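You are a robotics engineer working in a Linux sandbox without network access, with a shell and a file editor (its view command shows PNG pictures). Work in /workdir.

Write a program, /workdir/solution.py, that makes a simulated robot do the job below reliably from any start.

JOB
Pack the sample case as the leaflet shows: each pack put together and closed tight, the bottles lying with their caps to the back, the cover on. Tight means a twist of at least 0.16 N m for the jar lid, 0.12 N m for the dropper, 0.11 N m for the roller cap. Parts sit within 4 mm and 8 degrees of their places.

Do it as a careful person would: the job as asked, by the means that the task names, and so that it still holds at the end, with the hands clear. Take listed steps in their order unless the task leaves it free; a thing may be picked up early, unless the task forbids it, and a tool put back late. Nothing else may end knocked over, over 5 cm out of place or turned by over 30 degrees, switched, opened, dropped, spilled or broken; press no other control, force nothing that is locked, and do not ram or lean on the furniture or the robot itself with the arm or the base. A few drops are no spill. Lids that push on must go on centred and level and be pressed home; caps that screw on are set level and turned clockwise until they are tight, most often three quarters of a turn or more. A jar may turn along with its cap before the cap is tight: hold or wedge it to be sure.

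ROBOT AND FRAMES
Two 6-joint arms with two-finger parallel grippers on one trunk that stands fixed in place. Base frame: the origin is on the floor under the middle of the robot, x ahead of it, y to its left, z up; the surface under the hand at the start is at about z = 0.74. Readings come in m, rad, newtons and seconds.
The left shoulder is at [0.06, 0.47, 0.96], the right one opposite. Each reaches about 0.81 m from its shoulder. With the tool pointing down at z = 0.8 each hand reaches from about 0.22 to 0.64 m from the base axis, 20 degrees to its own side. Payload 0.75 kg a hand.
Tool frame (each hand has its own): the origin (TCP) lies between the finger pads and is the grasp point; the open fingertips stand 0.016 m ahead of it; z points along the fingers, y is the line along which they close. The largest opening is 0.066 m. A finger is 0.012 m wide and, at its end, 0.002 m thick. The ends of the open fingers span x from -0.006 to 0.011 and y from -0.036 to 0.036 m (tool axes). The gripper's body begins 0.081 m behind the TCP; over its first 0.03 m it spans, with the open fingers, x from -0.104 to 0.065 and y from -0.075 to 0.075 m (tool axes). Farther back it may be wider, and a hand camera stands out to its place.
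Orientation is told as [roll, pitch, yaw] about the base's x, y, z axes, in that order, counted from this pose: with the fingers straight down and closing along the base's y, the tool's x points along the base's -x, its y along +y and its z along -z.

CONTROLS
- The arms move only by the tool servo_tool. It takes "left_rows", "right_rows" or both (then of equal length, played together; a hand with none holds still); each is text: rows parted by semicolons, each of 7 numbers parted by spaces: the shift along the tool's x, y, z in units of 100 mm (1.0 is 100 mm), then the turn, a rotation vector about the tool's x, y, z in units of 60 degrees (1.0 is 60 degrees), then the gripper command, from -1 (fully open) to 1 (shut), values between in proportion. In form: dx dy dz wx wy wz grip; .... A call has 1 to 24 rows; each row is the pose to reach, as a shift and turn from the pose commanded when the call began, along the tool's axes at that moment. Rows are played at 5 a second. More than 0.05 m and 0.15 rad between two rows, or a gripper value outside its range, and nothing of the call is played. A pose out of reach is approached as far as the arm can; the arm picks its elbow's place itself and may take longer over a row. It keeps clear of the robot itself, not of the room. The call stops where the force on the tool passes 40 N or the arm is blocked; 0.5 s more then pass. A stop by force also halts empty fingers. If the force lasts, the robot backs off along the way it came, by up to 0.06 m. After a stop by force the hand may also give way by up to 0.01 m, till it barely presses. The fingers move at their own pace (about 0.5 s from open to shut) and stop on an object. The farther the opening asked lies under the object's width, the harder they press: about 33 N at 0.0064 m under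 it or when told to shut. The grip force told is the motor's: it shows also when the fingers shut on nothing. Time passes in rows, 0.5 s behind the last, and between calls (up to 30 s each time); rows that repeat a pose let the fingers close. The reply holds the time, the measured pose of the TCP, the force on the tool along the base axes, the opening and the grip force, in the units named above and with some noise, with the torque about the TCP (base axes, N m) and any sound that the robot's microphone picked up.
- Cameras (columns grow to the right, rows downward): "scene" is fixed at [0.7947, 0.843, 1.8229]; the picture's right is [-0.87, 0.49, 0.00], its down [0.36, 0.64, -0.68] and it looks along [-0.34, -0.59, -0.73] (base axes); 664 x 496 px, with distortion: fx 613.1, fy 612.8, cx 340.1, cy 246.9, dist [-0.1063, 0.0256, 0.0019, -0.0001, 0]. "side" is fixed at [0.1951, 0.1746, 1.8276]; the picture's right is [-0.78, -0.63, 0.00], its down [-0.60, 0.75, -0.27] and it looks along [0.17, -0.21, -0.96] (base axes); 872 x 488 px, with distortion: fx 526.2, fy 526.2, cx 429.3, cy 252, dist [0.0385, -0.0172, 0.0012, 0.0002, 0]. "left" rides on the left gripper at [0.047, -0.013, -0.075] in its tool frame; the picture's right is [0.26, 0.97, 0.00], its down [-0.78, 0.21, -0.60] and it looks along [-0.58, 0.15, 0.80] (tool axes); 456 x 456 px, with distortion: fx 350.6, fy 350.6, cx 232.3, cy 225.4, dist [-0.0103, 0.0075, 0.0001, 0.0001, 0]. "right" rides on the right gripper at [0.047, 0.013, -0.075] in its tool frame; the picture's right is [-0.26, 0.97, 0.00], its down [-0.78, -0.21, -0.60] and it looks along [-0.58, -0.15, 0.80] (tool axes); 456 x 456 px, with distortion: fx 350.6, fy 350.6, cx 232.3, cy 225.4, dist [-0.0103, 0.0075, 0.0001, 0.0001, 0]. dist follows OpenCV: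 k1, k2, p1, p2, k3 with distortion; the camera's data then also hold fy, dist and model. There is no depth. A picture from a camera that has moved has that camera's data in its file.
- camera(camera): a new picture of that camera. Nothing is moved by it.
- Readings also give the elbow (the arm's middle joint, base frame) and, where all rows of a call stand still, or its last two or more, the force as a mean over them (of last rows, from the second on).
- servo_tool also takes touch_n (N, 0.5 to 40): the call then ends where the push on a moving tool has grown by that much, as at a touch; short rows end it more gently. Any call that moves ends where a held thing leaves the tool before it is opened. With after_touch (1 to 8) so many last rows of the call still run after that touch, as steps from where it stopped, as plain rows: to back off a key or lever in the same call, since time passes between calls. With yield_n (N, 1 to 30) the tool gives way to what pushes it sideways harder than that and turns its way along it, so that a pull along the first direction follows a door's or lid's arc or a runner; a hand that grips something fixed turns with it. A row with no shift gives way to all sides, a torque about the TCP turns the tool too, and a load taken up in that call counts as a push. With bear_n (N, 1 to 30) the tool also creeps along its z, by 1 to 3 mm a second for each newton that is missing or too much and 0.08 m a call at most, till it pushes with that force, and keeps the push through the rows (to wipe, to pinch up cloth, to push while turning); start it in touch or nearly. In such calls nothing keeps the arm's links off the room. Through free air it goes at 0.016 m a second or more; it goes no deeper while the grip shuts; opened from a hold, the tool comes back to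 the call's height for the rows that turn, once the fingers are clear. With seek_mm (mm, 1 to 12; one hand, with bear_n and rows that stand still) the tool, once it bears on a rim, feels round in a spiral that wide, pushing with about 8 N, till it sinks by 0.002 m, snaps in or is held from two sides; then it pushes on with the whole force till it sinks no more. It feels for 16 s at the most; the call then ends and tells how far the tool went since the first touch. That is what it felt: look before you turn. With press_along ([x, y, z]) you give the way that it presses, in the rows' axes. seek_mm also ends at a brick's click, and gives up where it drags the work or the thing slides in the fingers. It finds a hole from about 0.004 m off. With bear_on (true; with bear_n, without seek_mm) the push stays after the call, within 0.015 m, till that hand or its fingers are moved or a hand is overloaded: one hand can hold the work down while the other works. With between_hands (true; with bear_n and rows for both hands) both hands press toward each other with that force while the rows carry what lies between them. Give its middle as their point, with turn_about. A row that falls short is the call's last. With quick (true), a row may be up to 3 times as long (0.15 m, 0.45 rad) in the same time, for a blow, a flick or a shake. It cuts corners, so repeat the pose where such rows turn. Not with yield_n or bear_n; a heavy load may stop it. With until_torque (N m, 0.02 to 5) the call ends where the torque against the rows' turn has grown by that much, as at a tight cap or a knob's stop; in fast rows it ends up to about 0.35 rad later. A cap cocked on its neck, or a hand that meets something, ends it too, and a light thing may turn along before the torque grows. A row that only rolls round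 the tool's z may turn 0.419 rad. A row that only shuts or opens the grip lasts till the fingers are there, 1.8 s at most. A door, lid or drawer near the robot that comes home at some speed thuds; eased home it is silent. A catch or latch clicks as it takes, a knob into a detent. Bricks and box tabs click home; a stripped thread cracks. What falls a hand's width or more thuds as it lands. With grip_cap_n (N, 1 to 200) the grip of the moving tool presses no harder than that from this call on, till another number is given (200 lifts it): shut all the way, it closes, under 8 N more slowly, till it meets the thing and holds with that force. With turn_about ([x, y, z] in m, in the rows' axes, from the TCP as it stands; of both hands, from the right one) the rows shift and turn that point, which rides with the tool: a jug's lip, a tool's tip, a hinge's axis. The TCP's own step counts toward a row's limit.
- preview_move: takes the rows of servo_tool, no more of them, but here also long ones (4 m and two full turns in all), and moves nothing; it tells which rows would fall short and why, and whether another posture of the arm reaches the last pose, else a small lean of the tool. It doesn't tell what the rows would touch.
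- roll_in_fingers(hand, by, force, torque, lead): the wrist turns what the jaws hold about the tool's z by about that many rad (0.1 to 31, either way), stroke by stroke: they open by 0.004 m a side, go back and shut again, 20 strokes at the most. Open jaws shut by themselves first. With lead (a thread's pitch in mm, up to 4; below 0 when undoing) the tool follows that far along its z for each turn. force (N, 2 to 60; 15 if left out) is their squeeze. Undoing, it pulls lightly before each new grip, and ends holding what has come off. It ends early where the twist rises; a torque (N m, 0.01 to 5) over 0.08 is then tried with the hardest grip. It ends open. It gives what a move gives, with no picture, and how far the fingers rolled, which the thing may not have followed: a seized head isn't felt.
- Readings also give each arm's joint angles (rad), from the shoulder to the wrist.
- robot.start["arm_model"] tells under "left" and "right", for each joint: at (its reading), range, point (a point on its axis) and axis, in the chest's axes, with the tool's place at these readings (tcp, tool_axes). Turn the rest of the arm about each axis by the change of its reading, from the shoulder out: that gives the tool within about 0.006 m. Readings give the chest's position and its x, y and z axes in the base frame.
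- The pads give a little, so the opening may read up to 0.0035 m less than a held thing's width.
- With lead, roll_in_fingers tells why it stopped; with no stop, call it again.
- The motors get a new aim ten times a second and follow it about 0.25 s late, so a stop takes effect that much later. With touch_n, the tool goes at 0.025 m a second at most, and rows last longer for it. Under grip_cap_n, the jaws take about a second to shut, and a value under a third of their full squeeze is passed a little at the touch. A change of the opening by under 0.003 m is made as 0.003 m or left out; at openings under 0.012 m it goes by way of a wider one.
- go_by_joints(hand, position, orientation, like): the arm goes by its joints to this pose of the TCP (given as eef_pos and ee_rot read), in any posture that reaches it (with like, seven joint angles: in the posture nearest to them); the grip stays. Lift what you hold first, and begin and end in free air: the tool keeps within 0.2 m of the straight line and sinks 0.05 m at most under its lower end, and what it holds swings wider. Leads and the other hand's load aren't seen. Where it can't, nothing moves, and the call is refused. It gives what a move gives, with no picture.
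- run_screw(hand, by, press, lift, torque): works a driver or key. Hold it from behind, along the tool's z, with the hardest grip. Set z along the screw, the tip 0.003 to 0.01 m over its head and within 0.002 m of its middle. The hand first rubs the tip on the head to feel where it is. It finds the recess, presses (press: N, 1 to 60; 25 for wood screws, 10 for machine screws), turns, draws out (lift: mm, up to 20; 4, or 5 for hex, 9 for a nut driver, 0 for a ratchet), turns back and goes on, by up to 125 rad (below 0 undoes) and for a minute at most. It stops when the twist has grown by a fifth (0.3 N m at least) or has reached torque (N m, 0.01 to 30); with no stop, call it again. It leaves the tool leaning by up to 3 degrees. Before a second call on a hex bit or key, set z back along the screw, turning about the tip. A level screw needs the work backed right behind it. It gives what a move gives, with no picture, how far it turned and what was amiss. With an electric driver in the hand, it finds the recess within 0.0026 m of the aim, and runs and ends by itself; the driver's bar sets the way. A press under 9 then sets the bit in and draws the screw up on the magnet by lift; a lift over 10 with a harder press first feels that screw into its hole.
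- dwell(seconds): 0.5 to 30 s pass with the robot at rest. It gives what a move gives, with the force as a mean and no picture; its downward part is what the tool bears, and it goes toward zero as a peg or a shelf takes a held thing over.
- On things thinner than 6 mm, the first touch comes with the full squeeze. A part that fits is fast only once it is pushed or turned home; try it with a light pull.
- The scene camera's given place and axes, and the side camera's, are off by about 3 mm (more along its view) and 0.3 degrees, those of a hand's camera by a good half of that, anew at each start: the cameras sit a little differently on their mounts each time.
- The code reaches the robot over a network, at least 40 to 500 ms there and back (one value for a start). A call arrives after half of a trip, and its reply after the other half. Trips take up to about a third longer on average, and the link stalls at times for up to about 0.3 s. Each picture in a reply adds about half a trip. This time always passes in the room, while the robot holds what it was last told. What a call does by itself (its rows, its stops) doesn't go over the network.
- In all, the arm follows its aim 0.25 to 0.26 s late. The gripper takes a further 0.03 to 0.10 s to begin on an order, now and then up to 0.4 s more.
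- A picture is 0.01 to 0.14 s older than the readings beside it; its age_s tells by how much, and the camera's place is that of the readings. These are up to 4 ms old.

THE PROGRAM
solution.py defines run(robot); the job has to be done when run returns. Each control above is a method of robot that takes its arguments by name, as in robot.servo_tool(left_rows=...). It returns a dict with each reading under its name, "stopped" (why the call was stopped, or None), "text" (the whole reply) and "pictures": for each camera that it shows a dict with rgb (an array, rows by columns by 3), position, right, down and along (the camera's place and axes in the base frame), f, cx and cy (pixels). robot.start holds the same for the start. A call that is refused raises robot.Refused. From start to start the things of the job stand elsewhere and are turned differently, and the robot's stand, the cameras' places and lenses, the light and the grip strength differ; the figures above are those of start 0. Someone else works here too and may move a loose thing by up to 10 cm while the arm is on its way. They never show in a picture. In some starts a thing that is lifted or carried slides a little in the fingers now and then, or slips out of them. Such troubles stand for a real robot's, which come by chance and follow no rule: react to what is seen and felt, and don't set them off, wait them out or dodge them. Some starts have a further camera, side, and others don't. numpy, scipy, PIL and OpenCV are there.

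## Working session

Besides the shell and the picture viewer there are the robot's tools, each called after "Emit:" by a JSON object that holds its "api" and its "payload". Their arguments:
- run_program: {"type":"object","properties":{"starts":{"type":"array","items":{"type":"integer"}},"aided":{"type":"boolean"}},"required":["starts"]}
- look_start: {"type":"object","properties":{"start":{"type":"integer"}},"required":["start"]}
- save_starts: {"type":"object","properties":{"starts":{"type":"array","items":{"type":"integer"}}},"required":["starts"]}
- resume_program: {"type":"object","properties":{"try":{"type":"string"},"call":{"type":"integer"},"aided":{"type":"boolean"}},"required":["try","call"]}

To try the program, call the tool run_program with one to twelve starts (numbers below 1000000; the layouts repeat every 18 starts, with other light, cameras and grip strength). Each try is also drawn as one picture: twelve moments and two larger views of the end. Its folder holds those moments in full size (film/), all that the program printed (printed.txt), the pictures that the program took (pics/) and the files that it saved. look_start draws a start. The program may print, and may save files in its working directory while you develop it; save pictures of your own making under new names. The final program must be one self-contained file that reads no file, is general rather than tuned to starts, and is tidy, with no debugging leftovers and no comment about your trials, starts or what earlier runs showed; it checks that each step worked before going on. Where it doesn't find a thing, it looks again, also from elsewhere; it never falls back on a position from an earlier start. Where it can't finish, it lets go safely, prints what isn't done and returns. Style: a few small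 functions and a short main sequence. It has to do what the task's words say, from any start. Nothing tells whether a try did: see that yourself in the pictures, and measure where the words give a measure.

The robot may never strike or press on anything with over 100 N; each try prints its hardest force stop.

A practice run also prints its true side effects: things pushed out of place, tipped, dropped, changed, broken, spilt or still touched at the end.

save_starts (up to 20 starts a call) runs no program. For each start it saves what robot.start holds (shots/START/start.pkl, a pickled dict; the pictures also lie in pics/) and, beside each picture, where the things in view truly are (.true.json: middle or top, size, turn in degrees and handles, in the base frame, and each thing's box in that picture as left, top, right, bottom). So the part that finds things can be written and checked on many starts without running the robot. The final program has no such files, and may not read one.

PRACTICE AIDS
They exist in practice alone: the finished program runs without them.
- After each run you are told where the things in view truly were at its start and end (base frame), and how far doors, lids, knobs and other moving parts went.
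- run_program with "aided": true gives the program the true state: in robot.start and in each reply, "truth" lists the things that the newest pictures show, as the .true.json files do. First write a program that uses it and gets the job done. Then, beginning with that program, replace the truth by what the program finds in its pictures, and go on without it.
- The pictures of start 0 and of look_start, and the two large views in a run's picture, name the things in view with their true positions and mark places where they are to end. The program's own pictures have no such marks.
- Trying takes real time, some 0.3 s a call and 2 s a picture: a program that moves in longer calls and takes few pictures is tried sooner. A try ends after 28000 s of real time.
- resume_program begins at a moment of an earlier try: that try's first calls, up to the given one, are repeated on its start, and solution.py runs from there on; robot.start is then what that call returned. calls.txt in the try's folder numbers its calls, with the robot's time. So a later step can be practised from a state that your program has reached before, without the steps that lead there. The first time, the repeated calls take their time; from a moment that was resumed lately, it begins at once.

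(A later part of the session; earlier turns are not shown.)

```bash
cd /workdir; cat src/i_skills.py
```

```text
# ---------------------------------------------------------------- planning grasps

ROUND, SQUARE, FLAT = np.arange(0, 360, 15), np.arange(0, 360, 90), np.array([0, 180])
TOP, SIDE, BOTTOM = (0, 10, 20, 30), (90, 75, 105, 60, 120, 50, 130), (180, 170, 160, 150)
Grip = namedtuple('Grip', 'pose width bonus')
Way = namedtuple('Way', 'score pose start')
Plan = namedtuple('Plan', 'score arm grip way')


def grips(width, station, leans, back, azimuths=ROUND):
    """Tool poses in a thing's frame, the first lean preferred. Lean is 0 from its top, 90 from its side (degrees);
    the fingertips reach `back` past its axis at the height `station` (mm)."""
    return [Grip(frame(Z * station * MM, heading(azimuth) * np.sin(lean * DEG) - Z * np.cos(lean * DEG),
                       heading(azimuth + side * np.pi / 2)) @ shift(np.array([-3, 0, back - 16.4]) * MM), width * MM, -0.05 * rank)
            for rank, lean in enumerate(leans) for azimuth in azimuths * DEG for side in ((1, -1) if lean % 180 else (1,))]


def watchful(options):
    """The grips from which the camera sees past the thing to what is under it; best if it looks a little aslant."""
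    slants = [angle(grip.pose[:3, :3] @ (CAMERA[1][:3, 3] * [1, 0, 1] - PADS), Z) / DEG for grip in options]
    return [grip._replace(bonus=grip.bonus - 0.3 * (slant < 15)) for grip, slant in zip(options, slants) if slant < 60]


FITTING = {
    'jar': grips(51.2, 26, TOP, 8),
    'cup': grips(46.8, 27, TOP, 3),
    'liner': grips(46.6, 7, TOP, 2.5),
    'lid': grips(53.4, 12, TOP, 8),
    'dropper': watchful(grips(23, 11, TOP + (45, 60), 6)),
    'insert': watchful(grips(14.8, 13.5, (60, 70, 50), 4) + grips(14.8, 13.5, TOP, 4)),
    'roller cap': watchful(grips(20, 17, (60, 70, 50), 6) + grips(20, 17, TOP, 8)),
    'perfume cap': watchful(grips(22.6, 17, TOP, 8) + grips(22.6, 17, (60, 70, 50), 6)),
    'dropper bottle': grips(32.2, 38, (120, 110, 100, 130), 4),
    'roller bottle': grips(19.8, 38, (120, 110, 100, 130), 4),
    'perfume bottle': grips(39.6, 40, (120, 110, 100, 130), 2, FLAT),
    'compact': grips(45.2, 14, TOP, 3, SQUARE),
    'cover': grips(23, 66, TOP + (40, 50), 7),
}
FOOT = {
    'jar': grips(51.2, 8, [180], 6),
    'cup': grips(40, 8, BOTTOM, 6),
    'liner': grips(32.5, 3, BOTTOM, 2.5),
    'lid': grips(53.4, 4, BOTTOM, 4),
    'dropper': grips(23, 6, SIDE, 6),
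    'insert': grips(10.6, 3, BOTTOM, 3),
    'roller cap': grips(20, 6, BOTTOM, 5),
    'perfume cap': grips(22.6, 6, BOTTOM, 5),
    'dropper bottle': grips(32.2, 8, [180], 6),
    'roller bottle': grips(19.8, 8, [180], 6),
    'perfume bottle': grips(39.6, 8, BOTTOM, 6, FLAT),
    'compact': grips(45.2, 4, BOTTOM, 3, SQUARE),
    'cover': [],
}
CARRYING = {
    **FITTING,
    'jar': FITTING['jar'] + grips(51.2, 13, SIDE, 6),
    'cup': FITTING['cup'] + grips(40.4, 12, SIDE, 6),
    'dropper': FITTING['dropper'] + grips(23, 8.5, SIDE, 6),
    'insert': grips(14.8, 12, SIDE, 4) + grips(14.8, 13, TOP, 4),
    'roller cap': grips(20, 13.5, SIDE, 6) + grips(20, 17, TOP, 8),
    'perfume cap': grips(22.6, 13.5, SIDE, 6) + grips(22.6, 17, TOP, 8),
    'dropper bottle': grips(32.2, 38, SIDE + (140, 40), 6),
    'roller bottle': grips(19.8, 38, SIDE + (140, 40, 30), 6),
    'perfume bottle': grips(39.6, 42, SIDE + (140, 40), 5, FLAT) + grips(39.6, 54, TOP, 6, FLAT) + grips(39.6, 18, (130, 140, 150), 5, FLAT),
}
SQUEEZE = {'cup': 3 * MM, 'liner': 3 * MM}
LIFTS = {'dropper': 80 * MM, 'cover': 65 * MM}


def grips_on(cell, thing, table):
    """A thing's grips in one of these tables; once the lid is on, the jar is taken by that."""
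    lid = cell['lid']
    if lid.parent is thing and table is not FOOT:
        return [grip._replace(pose=lid.local @ grip.pose) for grip in table['lid']]
    return table[thing.name]


def spun(pose, azimuths=ROUND):
    return [pose @ turn(Z * azimuth * DEG) for azimuth in azimuths]


def backed(pose, by=45 * MM):
    return pose @ shift(-Z * by)


def raised(pose, by):
    return shift(Z * by) @ pose


def lift(thing):
    return LIFTS.get(thing.name, 40 * MM)


def wide(grip, spare=16 * MM):
    return min(grip.width + spare, WIDEST)


def ease(q):
    """From 1 for a posture far from all limits down to 0."""
    return min(1, *((q - LOWEST) / 0.4), *((HIGHEST - q) / 0.4)) - 0.05 * abs(q[3])


def best_way(cell, arm, poses, exits, opening, but=(), floor=-np.inf):
    """The best way to one of these tool poses, if any scores above floor; 2 is the most, for an easy posture with
    room round it. A straight move must be free to each of exits(pose), and the way starts at the first of them."""
    found = [(ease(q) - 0.3 * (1 + (pose @ arm.mount)[2, 2]), index, q)
             for index, pose in enumerate(poses) if (q := arm.posture(pose)) is not None]
    best, other, nothing = None, cell.other(arm), np.zeros((0, 3))
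    ignored = [cell['board'], *but] + [other] * (not cell.pack(other))
    for score, index, q in sorted(found, reverse=True):
        if score + 1 <= floor:
            break
        lines = [arm.line(q, steps(poses[index], end)) for end in exits(poses[index])]
        if None in lines:
            continue
        balls = arm.balls(q, opening)
        above, aloft = (cell[name].distance(balls[:, :3]) - balls[:, 3] for name in ('board', 'case'))
        room = min(cell.clearance(arm, [q] + sum(lines, []), opening, nothing, ignored),
                   np.minimum(above, aloft)[balls[:, 3] > 8 * MM].min())
        score = min(score, *(ease(line[-1]) + 0.2 for line in lines)) + min(room / (12 * MM), 1)
        if room > 1.5 * MM and score > floor and above.min() > 0.3 * MM:
            floor, best = score, Way(score, poses[index], lines[0][-1])
    return best


def way_down(cell, arm, thing, grip, goals, but=(), floor=-np.inf):
    """The best way to set a thing, held by this grip, at one of the goals; `but` are the things that it goes into."""
    def exits(at):
        return [raised(at, lift(thing)), backed(at, 30 * MM)] + [raised(step @ at, 12 * MM) for step in lead]

    case = cell['case']
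    lead = [case.pose @ step @ inv(case.pose) for step in SEATS[thing.name].lead if case in but]
    return best_way(cell, arm, [goal @ grip.pose for goal in goals], exits, wide(grip, 8 * MM), [*cell.on(thing), *but], floor)


def holds(cell, arms, thing, options, pose):
    """The plans to take a thing that rests at pose, the best first."""
    slant = 0.2 if thing.shape.round else 0.4
    upright = [grip for grip in options if abs(pose[2, :3] @ grip.pose[:3, 1]) < slant and pose[2, :3] @ grip.pose[:3, 2] < -0.3]
    but = cell.on(thing.base) + [cell['case']] * bool(cell['case'].distance(carry(pose, thing.shape.middle) - Z * 15 * MM) < 0)
    found = [(arm, grip, best_way(cell, arm, [pose @ grip.pose], lambda at: [backed(at), raised(at, lift(thing))], wide(grip), but))
             for arm in arms for grip in upright]
    return sorted((Plan(way.score + grip.bonus, arm, grip, way) for arm, grip, way in found if way), key=lambda plan: -plan.score)


def plan_move(cell, thing, plans, goals, but=(), floor=0.0):
    """The best of these holds for setting the thing at one of the goals, if it scores above floor."""
    best = None
    for plan in plans:
        down = plan.score > floor and way_down(cell, plan.arm, thing, plan.grip, goals, but, floor - plan.grip.bonus)
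        if down:
            floor = min(plan.score, down.score + plan.grip.bonus)
            best = plan._replace(score=floor)
    return best


def stance(shape, tipped):
    """The pose of a shape that rests at the origin, tipped by 0 (standing), 90 (lying) or other degrees."""
    corners = carry(turn(Y * tipped * DEG), shape.corners)
    return shift(-(corners.min(0) + corners.max(0) * [1, 1, 0]) / [2, 2, 1]) @ turn(Y * tipped * DEG)


def rests(thing):
    """How far a thing may be tipped (degrees) when it is set down, the nearest to its present stance first."""
    width, _, height = np.ptp(thing.shape.corners, axis=0)
    options = [90] if thing.name in ('dropper', 'insert') else [0, 180] if width > height else [0, 90]
    return sorted(options, key=lambda tipped: abs(tipped * DEG - angle(thing.pose[:3, 2], Z)))


def alike(thing, pose):
    """The poses in which a thing fills the same room."""
    return spun(pose, ROUND if thing.shape.round and abs(pose[2, 2]) < 0.5 else FLAT)


def free_places(cell, thing, tipped, count=400):
    """Random poses on the board that leave room round the thing."""
    others = [row for row in cell.obstacles(None, [cell['board'], *cell.on(thing)]) if row[0] is not TABLE]
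    skin = np.vstack([carry(inv(thing.pose) @ part.pose, part.shape.skin) for part in cell.on(thing)])
    for _ in range(count):
        x, y, yaw = cell.random.uniform(-1, 1, 3) * [0.14, 0.42, np.pi]
        place = screw([x, y, 0, 0, 0, yaw]) @ stance(thing.shape, tipped)
        points = carry(cell['board'].pose @ place, skin)
        if ((abs(carry(place, skin)[:, :2]) < [0.148, 0.42]).all()
                and all(shape.distance(carry(back, points)).min() > 18 * MM for shape, _, back in others)):
            yield cell['board'].pose @ place


# ---------------------------------------------------------------- taking and setting down

def creep_to(arm, pose, along):
    """Goes the last stretch to pose, making up the lag on the way."""
    arm.move(shift(-along * 8 * MM) @ pose)
    arm.correct()
    arm.move(shift(-along * 3 * MM) @ pose, 0.03)
    arm.correct()
    arm.move(pose, 0.03)


def close_on(arm, thing, grip):
    """Goes in from the side of the grip, shuts the fingers and tells if the thing is between them."""
    creep_to(arm, thing.pose @ grip.pose, arm.aim[:3, 2])
    arm.grip = grip.width - SQUEEZE.get(thing.name, grip.width)
    arm.play([arm.goal] * 5)
    note('  closed on', thing.name, arm.opening * 1000, arm.lag * 1000)
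    return arm.holding and -2.6 * MM < arm.opening - grip.width < 2 * MM


def centred(arm, thing):
    """The pose in the hand of a thing that the fingers have drawn to the middle between them."""
    local = inv(arm.pose) @ thing.pose
    return shift(-Y * carry(local, Z * np.clip((PADS - local[:3, 3]) @ local[:3, 2], 0, 0.08))[1]) @ local


def approach(cell, arm, way, opening):
    """Goes to the start of a way and takes a picture from there."""
    cell.park(cell.other(arm))
    arm.grip = opening
    cell.travel(arm, way.start)
    return cell.look(arm)


def grasp(cell, thing, plan):
    note('grasp', thing.name, plan.arm.name, plan.score, plan.way.start)
    base, view = thing.base, approach(cell, plan.arm, plan.way, wide(plan.grip))
    confirm(base, *adjust(cell, [view], resting(cell, base)))
    H.check(cell, base)
    if not close_on(plan.arm, thing, plan.grip):
        base.lose()
        raise Trouble(f'missed the {thing.name}')


def lift_off(cell, arm, thing):
    thing.parent, thing.local = arm, centred(arm, thing)
    arm.move(raised(arm.aim, lift(thing)))
    measure_held(cell, cell.look(arm), thing)


def lower(arm, pose):
    """Goes down to pose in short steps, or till something holds the hand up; gives how far above pose it is."""
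    lags = []  # dev
    for step in steps(arm.aim, pose, 4 * MM):
        lags.append(arm.lag[2] * 1000)  # dev
        if arm.lag[2] < -4.5 * MM:
            break
        arm.move(step, 0.011)
    note('    lowered', np.array(lags).round(1), arm.lag * 1000, 'tips', ((arm.balls(arm.q) @ [0, 0, 1, -1]).min() - BOARD_TOP) * 1000, 'over', (arm.pose[2, 3] - pose[2, 3]) * 1000)
    return arm.pose[2, 3] - pose[2, 3]


def present_grip(thing):
    return Grip(inv(thing.local), thing.root.opening, 0)


def carry_over(cell, thing, goals, but=()):
    """Brings a held thing above the goal that suits the arm best; gives that goal and a picture from there."""
    arm = thing.root
    way = way_down(cell, arm, thing, present_grip(thing), goals, but)
    if not way:
        raise Trouble(f'found no way to set the {thing.name} down')
    cell.travel(arm, way.start)
    goal, view = way.pose @ thing.local, cell.look(arm)
    measure_held(cell, view, thing)
    return goal, view


def set_down(cell, thing, goals):
    arm, (goal, _) = thing.root, carry_over(cell, thing, goals)
    arm.move(raised(goal @ inv(thing.local), 6 * MM))
    arm.settle()
    lower(arm, raised(goal @ inv(thing.local), -1.5 * MM))
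    let_go(arm, thing, goal)


def let_go(arm, thing, pose, parent=None, rise=0.0):
    arm.move(raised(arm.aim, rise - arm.lag[2]))
    thing.put(pose, parent)
    release(arm, 30 * MM)


def release(arm, back=45 * MM):
    arm.set_grip(arm.opening + 8 * MM)
    arm.move(backed(arm.aim, back))


def put_aside(cell, thing):
    """Sets a held thing down at a free place, if need be from a little above it; tells if there was a way."""
    for drop, tipped in itertools.product((0, 3 * MM, 6 * MM), rests(thing)):
        goals = [raised(goal, drop) for pose in free_places(cell, thing, tipped, 150) for goal in alike(thing, pose)]
        if way_down(cell, thing.root, thing, present_grip(thing), goals):
            set_down(cell, thing, goals)
            thing.put(raised(thing.pose, -drop))
            return True
    return False


def relocate(cell, thing, tipped, rate, floor):
    """Sets a thing down at a free place, if one rates above floor and an arm can take it there; with a low floor, by any grip."""
    empty_hands(cell)
    plans, best = holds(cell, cell.arms, thing, grips_on(cell, thing, CARRYING), thing.pose), None
    if floor <= 0.3:
        plans = [plan._replace(score=plan.score + max(0, 1.2 - plans[0].score)) for plan in plans]
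    for pose in free_places(cell, thing, tipped):
        if floor > min(1.6, plans[0].score - 0.1 if plans else 0):
            break
        plan = plan_move(cell, thing, plans, alike(thing, pose), floor=floor)
        score = plan and min(plan.score, rate(pose))
        if plan and score > floor:
            best, floor = (plan, pose), score + 0.05
    note('relocate', thing.name, floor, best and best[1][:3, 3])
    if best:
        grasp(cell, thing, best[0])
        lift_off(cell, best[0].arm, thing)
        set_down(cell, thing, alike(thing, best[1]))
    return bool(best)


def make_room(cell, thing):
    """Moves the nearest loose part away from a thing that is hemmed in."""
    parts = [part for part in cell.loose() if part is not thing and part.name in CARRYING and part.distance(thing.middle) < 0.08]
    return any(relocate(cell, part, rests(part)[0], lambda pose: 1.7 * (norm(pose[:3, 3] - thing.middle) > 0.14), 0.3)
               for part in sorted(parts, key=lambda part: part.distance(thing.middle)))
```

```bash
cd /workdir; cat src/j_joints.py
```

```text
# ---------------------------------------------------------------- putting things together

Seat = namedtuple('Seat', 'base poses entry play lead', defaults=[()])


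def on_axis(base, foot, entry, play):
    """A round seat: the height of the thing's foot in it, how much higher the thing is clear of it,
    and under what height it counts as being in (mm)."""
    return Seat(base, spun(shift(Z * foot * MM)), entry * MM, play * MM)


def laid(y, foot, axis, turns, entry, play, dip):
    """The pocket of a pack. With a dip (degrees), the cap goes in first and is slid up to the pocket's end."""
    middle = np.array([0, y, axis]) * MM
    lead = [shift(middle + np.array([x, 0, 8.5]) * MM) @ turn(Y * dip * DEG) @ shift(-middle) for x in (-3.5, 3) if dip]
    return Seat('case', spun(shift(middle + X * foot * MM) @ turn(Y * np.pi / 2), turns), entry * MM, play * MM, lead)


SEATS = {
    'jar': Seat('case', spun(shift(np.array([34, 84, 12]) * MM)), 14 * MM, 9 * MM),
    'cup': on_axis('jar', 5, 27, 15),
    'liner': on_axis('jar', 27, 6, 10),
    'lid': on_axis('jar', 27.5, 8, 6),
    'dropper': on_axis('dropper bottle', 65, 63, 9),
    'insert': on_axis('roller bottle', 56, 7, 7),
    'roller cap': on_axis('roller bottle', 56.5, 19, 6.5),
    'perfume cap': on_axis('perfume bottle', 62, 20, 6),
    'dropper bottle': laid(18, -51, 29, ROUND, 14, 11.5, 0),
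    'roller bottle': laid(-29, -37.7, 27, ROUND, 10, 8.5, 9),
    'perfume bottle': laid(-83, -43, 26, FLAT, 13, 8.5, 9),
    'compact': Seat('case', spun(shift(np.array([-38, 84, 17]) * MM), SQUARE), 9 * MM, 7 * MM),
    'cover': Seat('case', spun(shift(Z * 6 * MM) @ turn(Z * np.pi / 2), FLAT), 48 * MM, 10 * MM),
}
HANGER = on_axis('hanger', 64.5, 52, 9)
END_FOR_END = shift(Z * 27 * MM) @ turn(X * np.pi)


def seats(cell, seat):
    return [cell[seat.base].pose @ pose for pose in seat.poses]


def watch(cell, view, thing, case):
    """Measures a held thing and the case under it, from two sides, with the other hand's camera."""
    other = cell.other(thing.root)
    views = look_twice(cell, thing.middle - Z * 30 * MM, (0.25, 0.3) + thing.shape.radius * np.array([0.55, 0.7]),
                       lambda towards_eye: -towards_eye[2], [other])
    cell.park(other)
    for search in (True, False) if views else ():
        freedom = Freedom(cell, thing, [1.5] * 3, [0.55, 3, 0.55], thing.root.pose @ shift(PADS))
        confirm(case, adjust(cell, views, freedom, resting(cell, case, 2, 1), wobble=1, search=search)[1])
    H.check(cell, thing, case)
    if thing.name != 'cover':
        for search in (not views, False):
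            adjust(cell, [view] + views, in_hand(cell, thing), resting(cell, case, 2, 1), wobble=2, search=search)
    [H.show(cell, view, cell.on(thing) + [case], f'mate_{thing.name}{k}', 1, 228) for k, view in enumerate([view] + views)]


def peer(cell, view, thing, base, close):
    """Measures a held thing and what stands under it, from where the hand is and again from the pose `close` on the base."""
    arm = thing.root
    confirm(base.root, *adjust(cell, [view], resting(cell, base.root)))
    arm.move(base.pose @ close @ inv(thing.local))
    arm.settle()
    views, held = [view, cell.look(arm)], thing.local
    measure_held(cell, views[1], thing)
    if norm(small_step(held, thing.local) / np.repeat([1.5 * MM, 3 * DEG], 3)) > 1:
        del views[0]
    adjust(cell, views, in_hand(cell, thing, 0.7), resting(cell, base.root, 1, 1.2 if len(views) > 1 else 0.1))
    H.show(cell, views[-1], [thing, base], 'mate_' + thing.name, 1, 228)


def line_up(cell, thing, seat):
    """Brings a held thing over its seat and measures both; gives the pose that it is to have in the seat's base."""
    base = cell[seat.base]
    goal, view = carry_over(cell, thing, seats(cell, seat), cell.on(base.root))
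    local = inv(base.pose) @ goal
    if base.name == 'case':
        watch(cell, view, thing, base)
    else:
        peer(cell, view, thing, base, raised(local, seat.entry + 5 * MM))
    H.check(cell, thing, base)
    return local


def mate(cell, thing, seat):
    """Lowers a held thing into a seat and lets go. Where it lands on the rim, it tries a little to the side;
    a cap that goes on nowhere at all is upside down."""
    arm, base, gaps = thing.root, cell[seat.base], []
    height = base.root.pose[2, 3]
    local = line_up(cell, thing, seat)
    path = [base.pose @ step @ local @ inv(thing.local) for step in (*seat.lead, shift(-Z * MM))]
    base.root.local[2, 3] = height
    ahead = unit((path[-1] @ arm.mount)[:3, 2] * [1, 1, 0])
    for along, across in ((0, 0), (1, 0), (-1, 0), (0, 1), (0, -1), (2, 0), (-2, 0), (1, 1), (-1, -1), (1, -1), (-1, 1)):
        aside = [shift((along * ahead + across * np.cross(Z, ahead)) * 1.5 * MM) @ pose for pose in path]
        arm.move(raised(aside[0], min(seat.entry + MM, arm.pose[2, 3] - path[-1][2, 3]) + 3 * MM), 0.03)
        arm.settle(free=Z)
        gaps += [lower(arm, pose) for pose in aside][-1:]
        if gaps[-1] < seat.play:
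            let_go(arm, thing, base.pose @ local, base, 1.5 * MM * ('bottle' in thing.name) - 2 * MM * ('bottle' in base.name))
            return check_seat(cell, arm, thing, seat)
    if thing.name.endswith(' cap') and min(gaps) > seat.entry - MM:
        thing.local = thing.local @ END_FOR_END
    raise Trouble(f'the {thing.name} did not go into its seat')


def shows_seated(cell, view, thing):
    if thing.root.name != 'case':
        adjust(cell, [view], resting(cell, thing.root, 4))
    local, middle = thing.local, thing.middle
    match, = adjust(cell, [view], Freedom(cell, thing, [1.5] * 3, [0.3] * 3, shift(middle)))
    off, thing.local = norm(thing.middle - middle), local
    H.show(cell, view, [thing], 'seated_' + thing.name, 1, 228)
    return match.share > 0.25 and off < 4.5 * MM


def check_seat(cell, arm, thing, seat):
    """Makes sure that a thing sits in its seat: from two sides if that is in the case or if there is doubt."""
    if seat.base == 'case' or not shows_seated(cell, cell.look(arm), thing):
        thing.lose()
        guess = guess_seated(cell, thing, seat)
        if guess.evidence > CERTAIN:
            thing.put(guess.pose, guess.parent)
    H.check(cell, thing)
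    if thing.parent is not cell[seat.base]:
        raise Trouble(f'the {thing.name} does not seem to be in its seat')


def empty_hands(cell, but=None):
    """Sets down whatever the hands hold."""
    for arm in cell.arms:
        if (thing := cell.held(arm)) in (None, but) or put_aside(cell, thing):
            continue
        if thing.name == 'dropper' and cell['hanger'].known:
            mate(cell, thing, HANGER)
        elif not (hand_over(cell, thing, grips_on(cell, thing, CARRYING)) and put_aside(cell, thing)):
            raise Trouble(f'found no place for the {thing.name}')


def way_on_top(cell, arm, thing, pose, height, opening):
    """The best way to bring the fingertips, straight down, to this height (mm) over a thing standing at pose."""
    return best_way(cell, arm, [pose @ grip.pose for grip in grips(0, height, [0], 0)], lambda at: [backed(at)], opening,
                    cell.on(thing.base))


def press_in(cell, arm, thing, height, opening):
    """Presses a push fit with the fingertips, harder and harder till it snaps in."""
    base = thing.parent
    way = way_on_top(cell, arm, thing, thing.pose, height, opening)
    if not way:
        raise Trouble(f'found no way to press on the {thing.name}')
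    local = inv(thing.pose) @ way.pose
    view = approach(cell, arm, way, 30 * MM)
    confirm(base, *adjust(cell, [view], resting(cell, base)))
    arm.set_grip(opening)
    creep_to(arm, raised(thing.pose @ local, 3 * MM), -Z)
    cell.heard = ''
    lower(arm, raised(thing.pose @ local, -4 * MM))
    for force in range(4, 44, 3):
        if 'snap' in cell.heard or arm.force[2] > 33:
            break
        arm.press(-Z * force)
        note('    press', force, arm.force, (inv(base.pose) @ arm.pose)[:3, 3] * 1000, cell.heard)
    arm.press(np.zeros(3))
    arm.move(backed(arm.aim))
    if 'snap' not in cell.heard:
        raise Trouble(f'the {thing.name} did not snap in')


def turned_about(axis, by, tool):
    """The tool's pose after a turn, clockwise as the tool sees it, about the z of the pose `axis`."""
    return axis @ turn(Z * np.sign(tool[:3, 2] @ axis[:3, 2]) * by) @ inv(axis) @ tool


def turning(tool, axis, by):
    return [turned_about(axis, share, tool) for share in np.arange(0.14, by, 0.14)]


def stroke(cell, arm, pose, cap):
    """As much of a turn of the cap as the arm can make from this pose."""
    poses, q = turning(pose, cap.pose, 5.8), arm.posture(pose)
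    for count, step in enumerate(poses):
        path = arm.line(q, [step])
        if not path or ease(path[0]) < 0.1 or count % 3 == 0 and cell.clearance(arm, path, but=cell.on(cap.root)) < 5 * MM:
            return poses[:count]
        q = path[0]
    return poses


def run_down(cell, arm, cap):
    """Starts a cap on its thread, as far as one stroke goes, and lifts the pack by it."""
    plans = holds(cell, [arm], cap, [grip for grip in FITTING[cap.name] if grip.pose[2, 2] < -0.8], cap.pose)
    if not plans:
        raise Trouble(f'found no way to turn the {cap.name}')
    plan = max(plans, key=lambda plan: len(stroke(cell, arm, plan.way.pose, cap)) / 10 + plan.score)
    grasp(cell, cap, plan)
    poses = stroke(cell, arm, arm.aim, cap)
    arm.press(-Z * 7)
    z0 = arm.pose[2, 3]  # dev
    arm.follow(poses)
    note('  stroke', len(poses) * 8, (arm.pose[2, 3] - z0) * 1000, arm.torque[2])
    arm.press(np.zeros(3))
    lift_off(cell, arm, cap.parent)


# ---------------------------------------------------------------- work with both hands

@contextmanager
def imagined(arm, q):
    real, arm.q = arm.q, q
    try:
        yield
    finally:
        arm.q = real


def meeting(cell, thing, options, rolling):
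    """A posture for the hand that carries a thing, and a plan for the other hand to take hold of it in the air."""
    giver = thing.root
    taker, best, floor = cell.other(giver), None, 0.0
    for count in range(8000):
        middle = cell['board'].pose[:3, 3] + cell.random.uniform([-0.13, -0.1, 0.14], [0, 0.1, 0.3])
        pose = shift(middle) @ turn(Rotation.random(rng=cell.random).as_rotvec()) @ shift(-thing.shape.middle)
        q = giver.posture(pose @ inv(thing.local), 0.3)
        if floor > 1.7 - count / 5000:
            break
        if q is None or pose[2, 2] < 0.1 or giver.line(q, steps(giver.tool(q), backed(giver.tool(q)))) is None:
            continue
        with imagined(giver, q):
            for grip in options:
                if plan := plan_hold(cell, thing, grip, rolling, floor):
                    best, floor = (q, plan), plan.score
    note('meeting', count, floor, best and best[0], best and best[1].way.start)
    return best


def plan_hold(cell, thing, grip, rolling, floor):
    """A plan for the free hand to take this grip on a carried thing, with room for a whole stroke if it is to roll."""
    giver, pose, nothing = thing.root, thing.pose @ grip.pose, np.zeros((0, 3))
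    taker = cell.other(giver)
    q = taker.posture(pose)
    if q is None or rolling and not -2.9 < q[5] < -2.6:
        return None
    way = best_way(cell, taker, [pose], lambda at: [backed(at)], wide(grip), cell.on(thing), floor - grip.bonus - 0.5 * rolling)
    sweep = way and taker.line(q, turning(pose, thing.pose, 5.6) if rolling else [pose])
    if not sweep or cell.clearance(taker, sweep[::3], wide(grip), nothing, cell.on(thing)) < 4 * MM:
        return None
    with imagined(taker, q):
        leaving = giver.line(giver.q, steps(giver.pose, backed(giver.pose)))
        if cell.clearance(giver, [giver.q] + leaving, giver.opening + 8 * MM, nothing) > 2 * MM:
            return Plan(way.score + grip.bonus + 0.5 * rolling, taker, grip, way)


def hold_too(cell, thing, plan):
    """The free hand takes hold of what the other one carries; gives the thing's pose in that hand, or None if it misses."""
    view, local, seen = approach(cell, plan.arm, plan.way, wide(plan.grip)), thing.local, Thing(thing.name, thing.shape)
    adjust(cell, [view], in_other_hand(cell, thing))
    H.show(cell, view, cell.on(thing), 'hold_' + thing.name, 1, 228)
    seen.local, thing.local = thing.pose, local
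    return centred(plan.arm, seen) if close_on(plan.arm, seen, plan.grip) else None


def hand_over(cell, thing, options):
    """Passes a thing to the other hand, if that can take one of these grips."""
    giver, (q, plan) = thing.root, options and meeting(cell, thing, options, False) or (None, None)
    if plan:
        cell.travel(giver, q)
        measure_held(cell, cell.look(giver), thing)
        if (local := hold_too(cell, thing, plan)) is None:
            raise Trouble(f'missed the {thing.name} in the other hand')
        thing.parent, thing.local = plan.arm, local
        release(giver)
        measure_held(cell, cell.look(plan.arm), thing)
    return bool(plan)


def regrip(cell, thing, goals, but):
    """Passes a thing from hand to hand till it is held so that it can be set at one of the goals."""
    for _ in range(3):
        taker = cell.other(thing.root)
        fitting = [grip for grip in grips_on(cell, thing, FITTING) if way_down(cell, taker, thing, grip, goals, [*but, thing.root], 0.7)]
        if hand_over(cell, thing, fitting):
            return
        if not hand_over(cell, thing, FOOT[thing.name]) and not hand_over(cell, thing, grips_on(cell, thing, CARRYING)):
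            break
    raise Trouble(f'found no way to pass the {thing.name} on')


def twist_tight(arm, giver, axis, twist):
    """Turns in short steps till the two wrists feel clearly more than this twist, or slip at a little more."""
    felt, turned, start, tight = [0.0] * 6, 0.0, arm.aim, False
    while not tight and turned < 5.6:
        turned += 0.06 if felt[-1] > twist + 0.03 else 0.14
        path = arm.line(arm.goal, [turned_about(axis, turned, start)])
        if not path or path[0][5] > 2.8:
            break
        arm.play(path)
        felt.append((giver.torque - arm.torque) @ arm.pose[:3, 2] / 2)
        tight = np.mean(felt[-2:]) > twist + 0.12 or np.mean(felt[-6:]) > twist + 0.02 and min(felt[-6:]) > 0.7 * twist
    note('  felt', np.array(felt[6:]), giver.opening * 1000, arm.opening * 1000)
    return tight


def tighten(cell, cap, twist):
    """One hand holds the cap while the other turns the foot of the pack; gives the pack's pose in that one."""
    pack, giver = cap.parent, cap.root
    q, plan = meeting(cell, pack, FOOT[pack.name], True) or (None, None)
    if not plan:
        raise Trouble(f'found no way to hold the {pack.name} in both hands')
    cell.travel(giver, q)
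    measure_held(cell, cell.look(giver), pack)
    for _ in range(4):
        if (local := hold_too(cell, pack, plan)) is None:
            if not plan.arm.holding:
                cap.put(cap.pose, giver)
                pack.lose()
            raise Trouble(f'missed the {pack.name} under its cap')
        if twist_tight(plan.arm, giver, plan.arm.aim @ local, twist):
            return local
        release(plan.arm)
    raise Trouble(f'the {cap.name} did not get tight')
```

```bash
cd /workdir; cat src/k_find.py
```

```text
# ---------------------------------------------------------------- finding things

def scan(view, shape, pose, shifts, blur, but=(), most=60):
    """For each shift of the shape from pose: the share of its outline that lies on edges."""
    seen = inv(view.pose) @ pose
    points, tangents = view.outline(shape, seen, but)
    keep = slice(None, None, 1 + len(points) // most)
    poses = np.repeat([seen], len(shifts), 0)
    poses[:, :3, 3] += shifts @ view.pose[:3, :3]
    return view.agreement((points[keep], tangents[keep]), poses, blur) / max(len(points[keep]), 20)


def sweep(cell, view, thing, pose, reach, turns):
    """Puts a big thing where the picture shows it, within reach (m) and turns (rad) of pose; tells if it is there."""
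    shifts = grid(span(reach, 4 * MM), span(reach, 4 * MM), [0])
    best = max((score.max(), *shifts[score.argmax()], 0, 0, yaw) for yaw in span(turns, 4 * MM / thing.shape.radius)
               for score in [scan(view, thing.shape, pose @ turn(Z * yaw), shifts, 1.5, [thing], 150)])
    thing.put(shift(best[1:4]) @ pose @ turn(best[4:]))
    if adjust(cell, [view], resting(cell, thing), search=False)[0].share < 0.3:
        thing.lose()
    return thing.known


def find_case(cell):
    """Finds the board, the case and the leaflet with the scene camera, swinging the arms out of its way if need be."""
    board, case, leaflet = cell['board'], cell['case'], cell['leaflet']
    for waist in (0, 1.4, 0.7):
        for arm in cell.arms[::-1]:
            cell.travel(arm, arm.home - np.eye(6)[0] * waist * arm.side, alone=False)
        view = cell.look()
        if ((board.known or sweep(cell, view, board, shift([0.45, 0, BOARD_TOP]), 0.16, 8 * DEG))
                and sweep(cell, view, case, board.pose, 0.16, 25 * DEG)
                and (leaflet.known or sweep(cell, view, leaflet, board.pose @ shift(X * 0.25), 0.18, 15 * DEG))):
            return
    raise Trouble('found no case')


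def look_at(cell, target, distances, merit, arms=None, lowest=0.09, count=25):
    """A picture of a spot by the nearer hand that can take one, from the side that has the most merit."""
    def worth(arm, q):
        return merit(unit((arm.tool(q) @ arm.mount)[:3, 3] - target)) - 0.05 * norm(q - arm.goal)

    for arm in sorted(arms or cell.arms, key=lambda arm: norm(arm.shoulder[:3, 3] - target)):
        cell.park(cell.other(arm))
        cell.rise(arm)
        for farther in (1, 1.25):
            with cell.wary(lowest - 0.03):
                if options := looking_at(cell, arm, target, np.multiply(distances, farther), count, 1.0):
                    arm.grip = arm.grip if cell.held(arm) else WIDEST
                    cell.travel(arm, max(options, key=lambda q: worth(arm, q)))
                    return [cell.look(arm)]
    return []


def from_above(towards_eye):
    return -max(angle(towards_eye, Z), 0.45)


def look_twice(cell, target, distances=(0.16, 0.21), merit=from_above, arms=None):
    """Two pictures of a spot from different sides."""
    views = look_at(cell, target, distances, merit, arms)
    return views + [other for view in views for other in look_at(
        cell, target, distances, lambda towards_eye: min(0.8, angle(towards_eye, view.pose[:3, 3] - target)), arms)]


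def survey(cell):
    """Pictures of the whole board and the table round it."""
    spots = [(x * (-1) ** row, y, 0) for row, y in enumerate(np.linspace(-0.5, 0.5, 8)) for x in (-0.1, 0.12)]
    return [view for spot in carry(cell['board'].pose, spots) for view in look_at(cell, spot, (0.27, 0.33), from_above)]


BLUE, GREY = np.array([80, 105, 125]), (-0.08, 0.04)
COLOURS = {
    'hanger': (-0.38, 0.48, 4.16), 'cup': (0.28, 0.12, 4.44), 'lid': (0.19, -0.19, 4.84), 'liner': (-0.09, 0.05, 5.53),
    'compact': (0.46, 0.43, 4.12), 'dropper bottle': (0.27, 0.05, 3.36), 'roller bottle': (-0.34, 0.77, 4.05),
    'perfume bottle': (-0.38, -0.07, 4.83), 'dropper': (-0.08, 0.04, 5.16), 'roller cap': (-0.07, 0.04, 3.79),
    'insert': (-0.08, 0.05, 5.25), 'perfume cap': (-0.06, 0, 5.1), 'jar': (-0.08, 0.04, 5.05),
}


def balance(cell, arm, views):
    """Sets the gains that make the board BLUE in a hand's camera."""
    spots, colours = carry(cell['board'].pose, grid(span(0.14, 0.02), span(0.42, 0.02), [0])), []
    for view in views:
        cell.furnish(view)
        points = carry(inv(view.pose), spots)
        colours.append(sample(view.rgb, view.project(points[view.inside(view.project(points)) & ~view.hidden(points)])))
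    arm.gain = BLUE / np.median(np.vstack(colours), axis=0)


RIMS = {'jar': (26.2, 18), 'cup': (24, 28), 'liner': (23.6, 8), 'lid': (26.5, 16), 'perfume cap': (11.3, 27), 'cover': (11.7, 74)}
SPOTS = np.stack(np.meshgrid(np.arange(-0.16, 0.32, 0.005), np.arange(-0.64, 0.64, 0.005), [0], indexing='ij'), -1)[:, :, 0]


def ground(cell, points):
    """The level of table, board or foam under these points."""
    def over(name):
        return (abs(carry(inv(cell[name].pose), points)[..., :2]) < cell[name].shape.corners.max(0)[:2]).all(-1)

    return np.where(over('case'), BOARD_TOP + FOAM_TOP * MM, np.where(over('board'), BOARD_TOP, TABLE_TOP))


def cue_map(cell, views, height, cue):
    """The mean of cue(view, points) over the near views, for points at this height over each spot of the table."""
    spots = carry(cell['board'].pose, SPOTS.reshape(-1, 3))
    spots[:, 2] = ground(cell, spots) + height
    sums, counts = np.zeros((2, len(spots)))
    for view in views:
        points = carry(inv(view.pose), spots)
        near = np.flatnonzero(view.inside(view.project(points), 8) & (norm(points, axis=1) < 0.5)
                              & (unit(view.pose[:3, 3] - spots)[:, 2] > 0.55))
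        near = near[~view.hidden(points[near], extra=2 * MM)]
        if len(near):
            sums[near] += cue(view, points[near])
            counts[near] += 1
    return (sums / (counts + 0.5)).reshape(SPOTS.shape[:2])


def colour_map(cell, views, colour, height, size):
    """How much each spot looks like the middle of a patch of this colour and size."""
    def likeness(view, points):
        red, green, blue = np.log(sample(cv2.blur(view.rgb, (3, 3)), view.project(points)) * view.arm.gain + 12).T
        return np.exp(-0.5 * (((np.c_[red - green, blue - green, green] - colour) / spread) ** 2).sum(1))

    spread = [0.05 + 0.2 * norm(np.subtract(colour[:2], GREY))] * 2 + [0.45]
    alike = cue_map(cell, views, height, likeness)
    return cv2.GaussianBlur(alike, (0, 0), size / 0.01) - cv2.GaussianBlur(alike, (0, 0), size / 0.004)


def rim_map(cell, views, radius, height):
    """How clearly there is a level circle of this radius round each spot."""
    rim = ring(radius, 0, count=20)

    def roundness(view, points):
        poses = np.repeat([inv(view.pose)], len(points), 0)
        poses[:, :3, 3] = points
        return np.max([view.agreement((rim + nudge, np.cross(rim, Z)), poses, 1.5)
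                       for nudge in grid([-1.25, 1.25], [-1.25, 1.25], [0]) * MM], axis=0) / len(rim)

    return cue_map(cell, views, height, roundness)


def likely_spots(cell, thing, views):
    """The free places on the table where the pictures most look like a thing."""
    for view in views:
        cell.furnish(view)
    low, size, high = np.sort(np.ptp(thing.shape.corners, axis=0)) / 2
    maps = [rim_map(cell, views, *np.multiply(RIMS[thing.name], MM))] if thing.name in RIMS else []
    if thing.name in COLOURS:
        maps.append(np.maximum(*(colour_map(cell, views, COLOURS[thing.name], z, size) for z in (low, high))))
    found = []
    for scores in maps:
        for other in cell.known():
            if other.name not in ('board', 'case') and other.root not in cell.arms:
                corners = (carry(inv(cell['board'].pose) @ other.pose, other.shape.corners) - SPOTS[0, 0]) / 0.005
                cv2.fillConvexPoly(scores, cv2.convexHull(np.int32(corners[:, [1, 0]].round())), 0)
        for least in [0.35 * scores.max()] * 4:
            if scores.max() > least:
                spot = SPOTS.reshape(-1, 3)[scores.argmax()]
                scores[norm(SPOTS - spot, axis=2) < 0.03] = 0
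                found += [spot] * all(norm(spot - known) > 0.012 for known in found)
    return carry(cell['board'].pose, np.reshape(found, (-1, 3)))


def whole(cell, thing):
    """The shape of a thing with all that is on it."""
    parts = [piece + Z * part.local[2, 3] / MM for part in cell.on(thing) if part is not thing for piece in part.shape.pieces]
    return Shape(*thing.shape.pieces, *parts, step=3) if parts else thing.shape


def stances(cell, name, shape, spot):
    """Poses in which a shape may rest with its middle over a spot, listed by how far it is tipped (degrees)."""
    levels = np.unique(ground(cell, spot + ring(shape.radius + 5 * MM, 0, count=8)))
    width, _, height = np.ptp(shape.corners, axis=0)
    if name in ('hanger', 'cover'):
        options = [0] + [1] * (len(levels) > 1)
    else:
        options = [90] + [0] * (name != 'dropper') + [180] * ('bottle' not in name and name != 'dropper')
        options += [] if len(levels) == 1 and name not in ('insert', 'dropper') else [15, 30] if width > height else [75, 105]
    found = {}
    for tipped in options:
        lever = shape.radius * (np.sin(tipped * DEG) if shape.round else 1)
        yaws = np.linspace(0, 2 * np.pi, int(2 * np.pi * lever / min(0.006, shape.radius / 4)) + 1, endpoint=False)
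        for level in levels:
            found[tipped, level] = [screw([*spot[:2], level, 0, 0, yaw]) @ stance(shape, tipped)
                                    for yaw in yaws if 1 < tipped < 180 or yaw < np.pi]
    return found


def showing(views, spot, count=5):
    """The nearest views that show a spot."""
    points = [carry(inv(view.pose), spot)[None] for view in views]
    ranked = [(norm(point), k) for k, (view, point) in enumerate(zip(views, points))
              if view.inside(view.project(point), 20)[0] and not view.hidden(point, extra=4 * MM)[0]]
    return [views[k] for _, k in sorted(ranked)[:count]]


def weigh(cell, thing, guess, views, shifts, turns, aligned=False):
    """Fits a guess to the pictures and gives it their evidence; the thing stays unknown."""
    thing.put(guess.pose, guess.parent)
    match, = adjust(cell, views, Freedom(cell, thing, shifts, turns, shift(thing.middle)), wobble=1 - aligned, search=aligned)
    pose, thing.parent, thing.local = thing.pose, None, None
    for view in views:
        cell.furnish(view)
    return Guess(match.evidence * guess.evidence, pose, guess.parent)


def is_vacant(cell, shape, pose):
    """Whether a shape at this pose leaves room for the parts that are known."""
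    return all(min(other.distance(carry(pose, shape.skin)).min(),
                   shape.distance(carry(inv(pose) @ other.pose, other.shape.skin)).min()) > -4 * MM
               for other in cell.loose() if other.name in COLOURS)


def vote(views, shape, pose, across):
    """The sum of the views' scans over a square of shifts; all views but the first may be a step off."""
    first, *others = (scan(view, shape, pose, grid(across, across, [0]), 1.4, most=40) for view in views)
    return first + sum(0.2 * other + 0.8 * cv2.dilate(other.reshape(len(across), -1), None).ravel() for other in others)


def guess_near(cell, thing, spot, views):
    """The pose near a spot that the edges speak for most."""
    shape = whole(cell, thing)
    height = min(np.ptp(shape.corners, axis=0)) * (1.2 if thing.name == 'cover' else 0.5)
    views = showing(views, np.r_[spot[:2], ground(cell, spot) + height])
    across = span(min(0.01 + 0.3 * shape.radius, 0.026), 0.002)
    shifts, firsts, others = grid(across, across, [0]), [], []
    for (tipped, _), poses in stances(cell, thing.name, shape, spot).items() if views else ():
        scores = np.array([vote(views, shape, pose, across) for pose in poses])
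        for found in (firsts, others, others):
            k, j = np.unravel_index(scores.argmax(), scores.shape)
            found.append((scores[k, j], tipped, shift(shifts[j]) @ poses[k]))
            scores[np.ix_([pose[:3, 2] @ poses[k][:3, 2] > 0.7 for pose in poses], norm(shifts - shifts[j], axis=1) < 0.003)] = 0
    guesses = [weigh(cell, thing, Guess(1 if tipped in (0, 90) else 0.85, pose), views, [2, 2, 0.3 + tilt / 3], [tilt, tilt, 5])
               for _, tipped, pose in firsts + sorted(others, key=lambda row: -row[0])[:4] for tilt in [8 if tipped % 90 else 0.1]]
    return best_guess(guess for guess in guesses if is_vacant(cell, shape, guess.pose))


def align(cell, view, case):
    """Shifts a view so that it shows the case exactly where that is taken to be."""
    local = case.local
    adjust(cell, [view], Freedom(cell, case, [3, 3, 0.5], [0.3, 0.3, 0.6], shift(case.middle)))
    view.pose, case.local = local @ inv(case.local) @ view.pose, local


def perches(shape, pose, depth):
    """The poses in which a shape that has missed its pocket by a little rests with one end on the rim."""
    corners = carry(pose, shape.corners)
    under = np.r_[carry(pose, shape.middle)[:2], corners[:, 2].min()]
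    return [screw([*under + way * 5.5 * MM + Z * (depth - fall / 2), *np.cross(way, Z) * fall / length]) @ shift(-under) @ pose
            for way in (X, -X, Y, -Y) for fall in (depth, 1.7 * depth) if (length := np.ptp(corners @ way)) > 0.035]


def look_at_seat(cell, thing, seat):
    base, shape = cell[seat.base], whole(cell, thing)
    views = look_twice(cell, carry(seats(cell, seat)[0], shape.middle), np.array([0.14, 0.19]) + shape.radius)
    if not views:
        raise Trouble(f'found no way to look at the seat of the {thing.name}')
    if base.root in cell.loose():
        confirm(base.root, *adjust(cell, views, resting(cell, base.root, 4), wobble=1))
    return views


def guess_in_case(cell, thing, seat):
    """Looks till it is clear whether a thing lies in its place in the case or is perched on the rim."""
    case, shape, views = cell['case'], whole(cell, thing), []
    slack, turns = np.array([1.2, 1.2, 0.2]), np.array([0.5, 0.5, 1.2]) * MM / shape.radius / DEG
    for trust in (1, 1.15, 1.3):
        views += look_at_seat(cell, thing, seat)
        for view in views:
            align(cell, view, case)
        pose = seats(cell, seat)[0]
        seated = weigh(cell, thing, Guess(trust, pose, case), views, slack, turns, True)
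        perched = best_guess(weigh(cell, thing, Guess(0.85 * trust, perch), views, 1.35 * slack, 1.35 * turns, True)
                             for perch in perches(shape, pose, min(0.95 * seat.entry, 20 * MM)))
        note('seated?', thing.name, seated.evidence, perched.evidence)
        best = best_guess([seated._replace(pose=pose), perched])
        if best.evidence < 1.5 or best.evidence > CERTAIN and abs(seated.evidence - perched.evidence) > 0.8:
            break
    return best


def guess_seated(cell, thing, seat):
    """A guess that a lost thing is in a seat, if it was near that."""
    base = cell[seat.base]
    if not base.known or thing.last is None or norm((seats(cell, seat)[0] - thing.last)[:2, 3]) > 0.13:
        return Guess(0, None)
    if base.name == 'case':
        return guess_in_case(cell, thing, seat)
    views, pose = look_at_seat(cell, thing, seat), seats(cell, seat)[0]
    best = best_guess(weigh(cell, thing, Guess(1 - 20 * abs(up), raised(pose, up)), views, [2, 2, 1.3], [3, 3, 5])
                      for up in np.array([-4, 0, 4, 8]) * MM)
    note('seated?', thing.name, best.evidence)
    return Guess(best.evidence, pose, base)


HOLE_SHADE = {'roller cap': 0.055, 'perfume cap': 0.55}


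def end_shades(cell, view, cap):
    """For the foot and the top of a cap: how squarely the view shows it, and how dark it is beside the surroundings."""
    adjust(cell, [view], resting(cell, cap))
    around = np.median(sample(view.rgb, view.project(carry(inv(view.pose), cap.middle + ring(0.03, -0.01)))))
    ends, disc = [cap.seen(view) @ shift(Z * end * MM) for end in (0, 27)], lathe((1.5, 0), (3, 0), (4.5, 0)) * MM
    return [(side * unit(end[:3, 3]) @ end[:3, 2] * (1 - view.hidden(carry(end, disc), [cap]).mean()),
             np.percentile(sample(view.rgb, view.project(carry(end, disc))).mean(1), 25) / (around + 1))
            for side, end in zip((1, -1), ends)]


def turn_right_way(cell, cap):
    """Turns a lying cap end for end if its top is the darker one, which is the hole."""
    axis = cap.pose[:3, 2]
    views = [view for way in (axis, -axis) for view in
             look_at(cell, cap.middle, (0.17, 0.24), lambda towards_eye: 3 * min(towards_eye @ way, 0.75), lowest=0.05, count=100)]
    if ends := [max(end) for end in zip(*(end_shades(cell, view, cap) for view in views))]:
        foot, top = (shade if facing > 0.3 else HOLE_SHADE[cap.name] for facing, shade in ends)
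        note('  ends', cap.name, np.array(ends), 'FLIP' if top < foot else '')
        [H.show(cell, view, [cap], f'ends_{cap.name}{k}'.replace(' ', '_'), 3, 50) for k, view in enumerate(views)]
        if top < foot:
            cap.local = cap.local @ END_FOR_END


def find(cell, thing, views, enough, best=Guess(0, None)):
    """Puts a thing where the views and closer looks show it, if there is enough evidence."""
    guesses = [guess_near(cell, thing, spot, views) for spot in likely_spots(cell, thing, views)]
    for guess in sorted(guesses, key=lambda guess: -guess.evidence)[:3]:
        if guess.evidence > max(0.3, 0.4 * best.evidence):
            thing.put(guess.pose)
            spot = thing.middle
            views += look_twice(cell, spot)
            thing.local = None
            for view in views:
                cell.furnish(view)
            best = best_guess([best, guess_near(cell, thing, spot, views)])
    note('found', thing.name, np.array([guess.evidence for guess in guesses]), best.evidence)
    if best.evidence > enough:
        thing.put(best.pose, best.parent)
        H.check(cell, thing)
    return thing.known


def orient_caps(cell, things):
    for thing in things:
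        if thing.name.endswith(' cap') and thing in cell.loose() and abs(thing.pose[2, 2]) < 0.5:
            turn_right_way(cell, thing)


def search(cell, thing):
    """Looks for a lost thing round where it was, and then all over the table."""
    if thing.name == 'case':
        return find_case(cell)
    own = [] if thing.name == 'hanger' else [SEATS[thing.name]] + [HANGER] * (thing.name == 'dropper')
    seated = best_guess(guess_seated(cell, thing, seat) for seat in own)
    if seated.evidence > CERTAIN:
        return thing.put(seated.pose, seated.parent)
    spots = [] if thing.last is None else carry(thing.last, thing.shape.middle) * [1, 1, 0] + ring(0.06, BOARD_TOP, count=5)
    views = [view for spot in spots for view in look_at(cell, spot, (0.25, 0.3), from_above)]
    for enough in (CERTAIN, 3, 2.2):
        if views and find(cell, thing, views, enough, seated):
            return orient_caps(cell, [thing])
        views += survey(cell) if enough > 2.2 else []
    raise Trouble(f'cannot find the {thing.name}')


def review(cell, *things):
    """Looks whether the loose things round these are still where they were."""
    due = [other for other in cell.loose() if any(other.distance(thing.middle) < 0.22 for thing in things)]
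    while due:
        first = min(due, key=lambda thing: thing.middle[1])
        spot = np.mean([thing.middle for thing in due if norm(thing.middle - first.middle) < 0.16], axis=0)
        for view in look_at(cell, spot, (0.27, 0.31), from_above):
            for thing in [thing for thing in due if view.inside(view.project(carry(thing.seen(view), thing.shape.middle)), 40)]:
                local = thing.local
                match, = adjust(cell, [view], resting(cell, thing))
                thing.local = local
                if match.count > 20:
                    due.remove(thing)
                    confirm(thing, match)
        due = [thing for thing in due if thing is not first]
```

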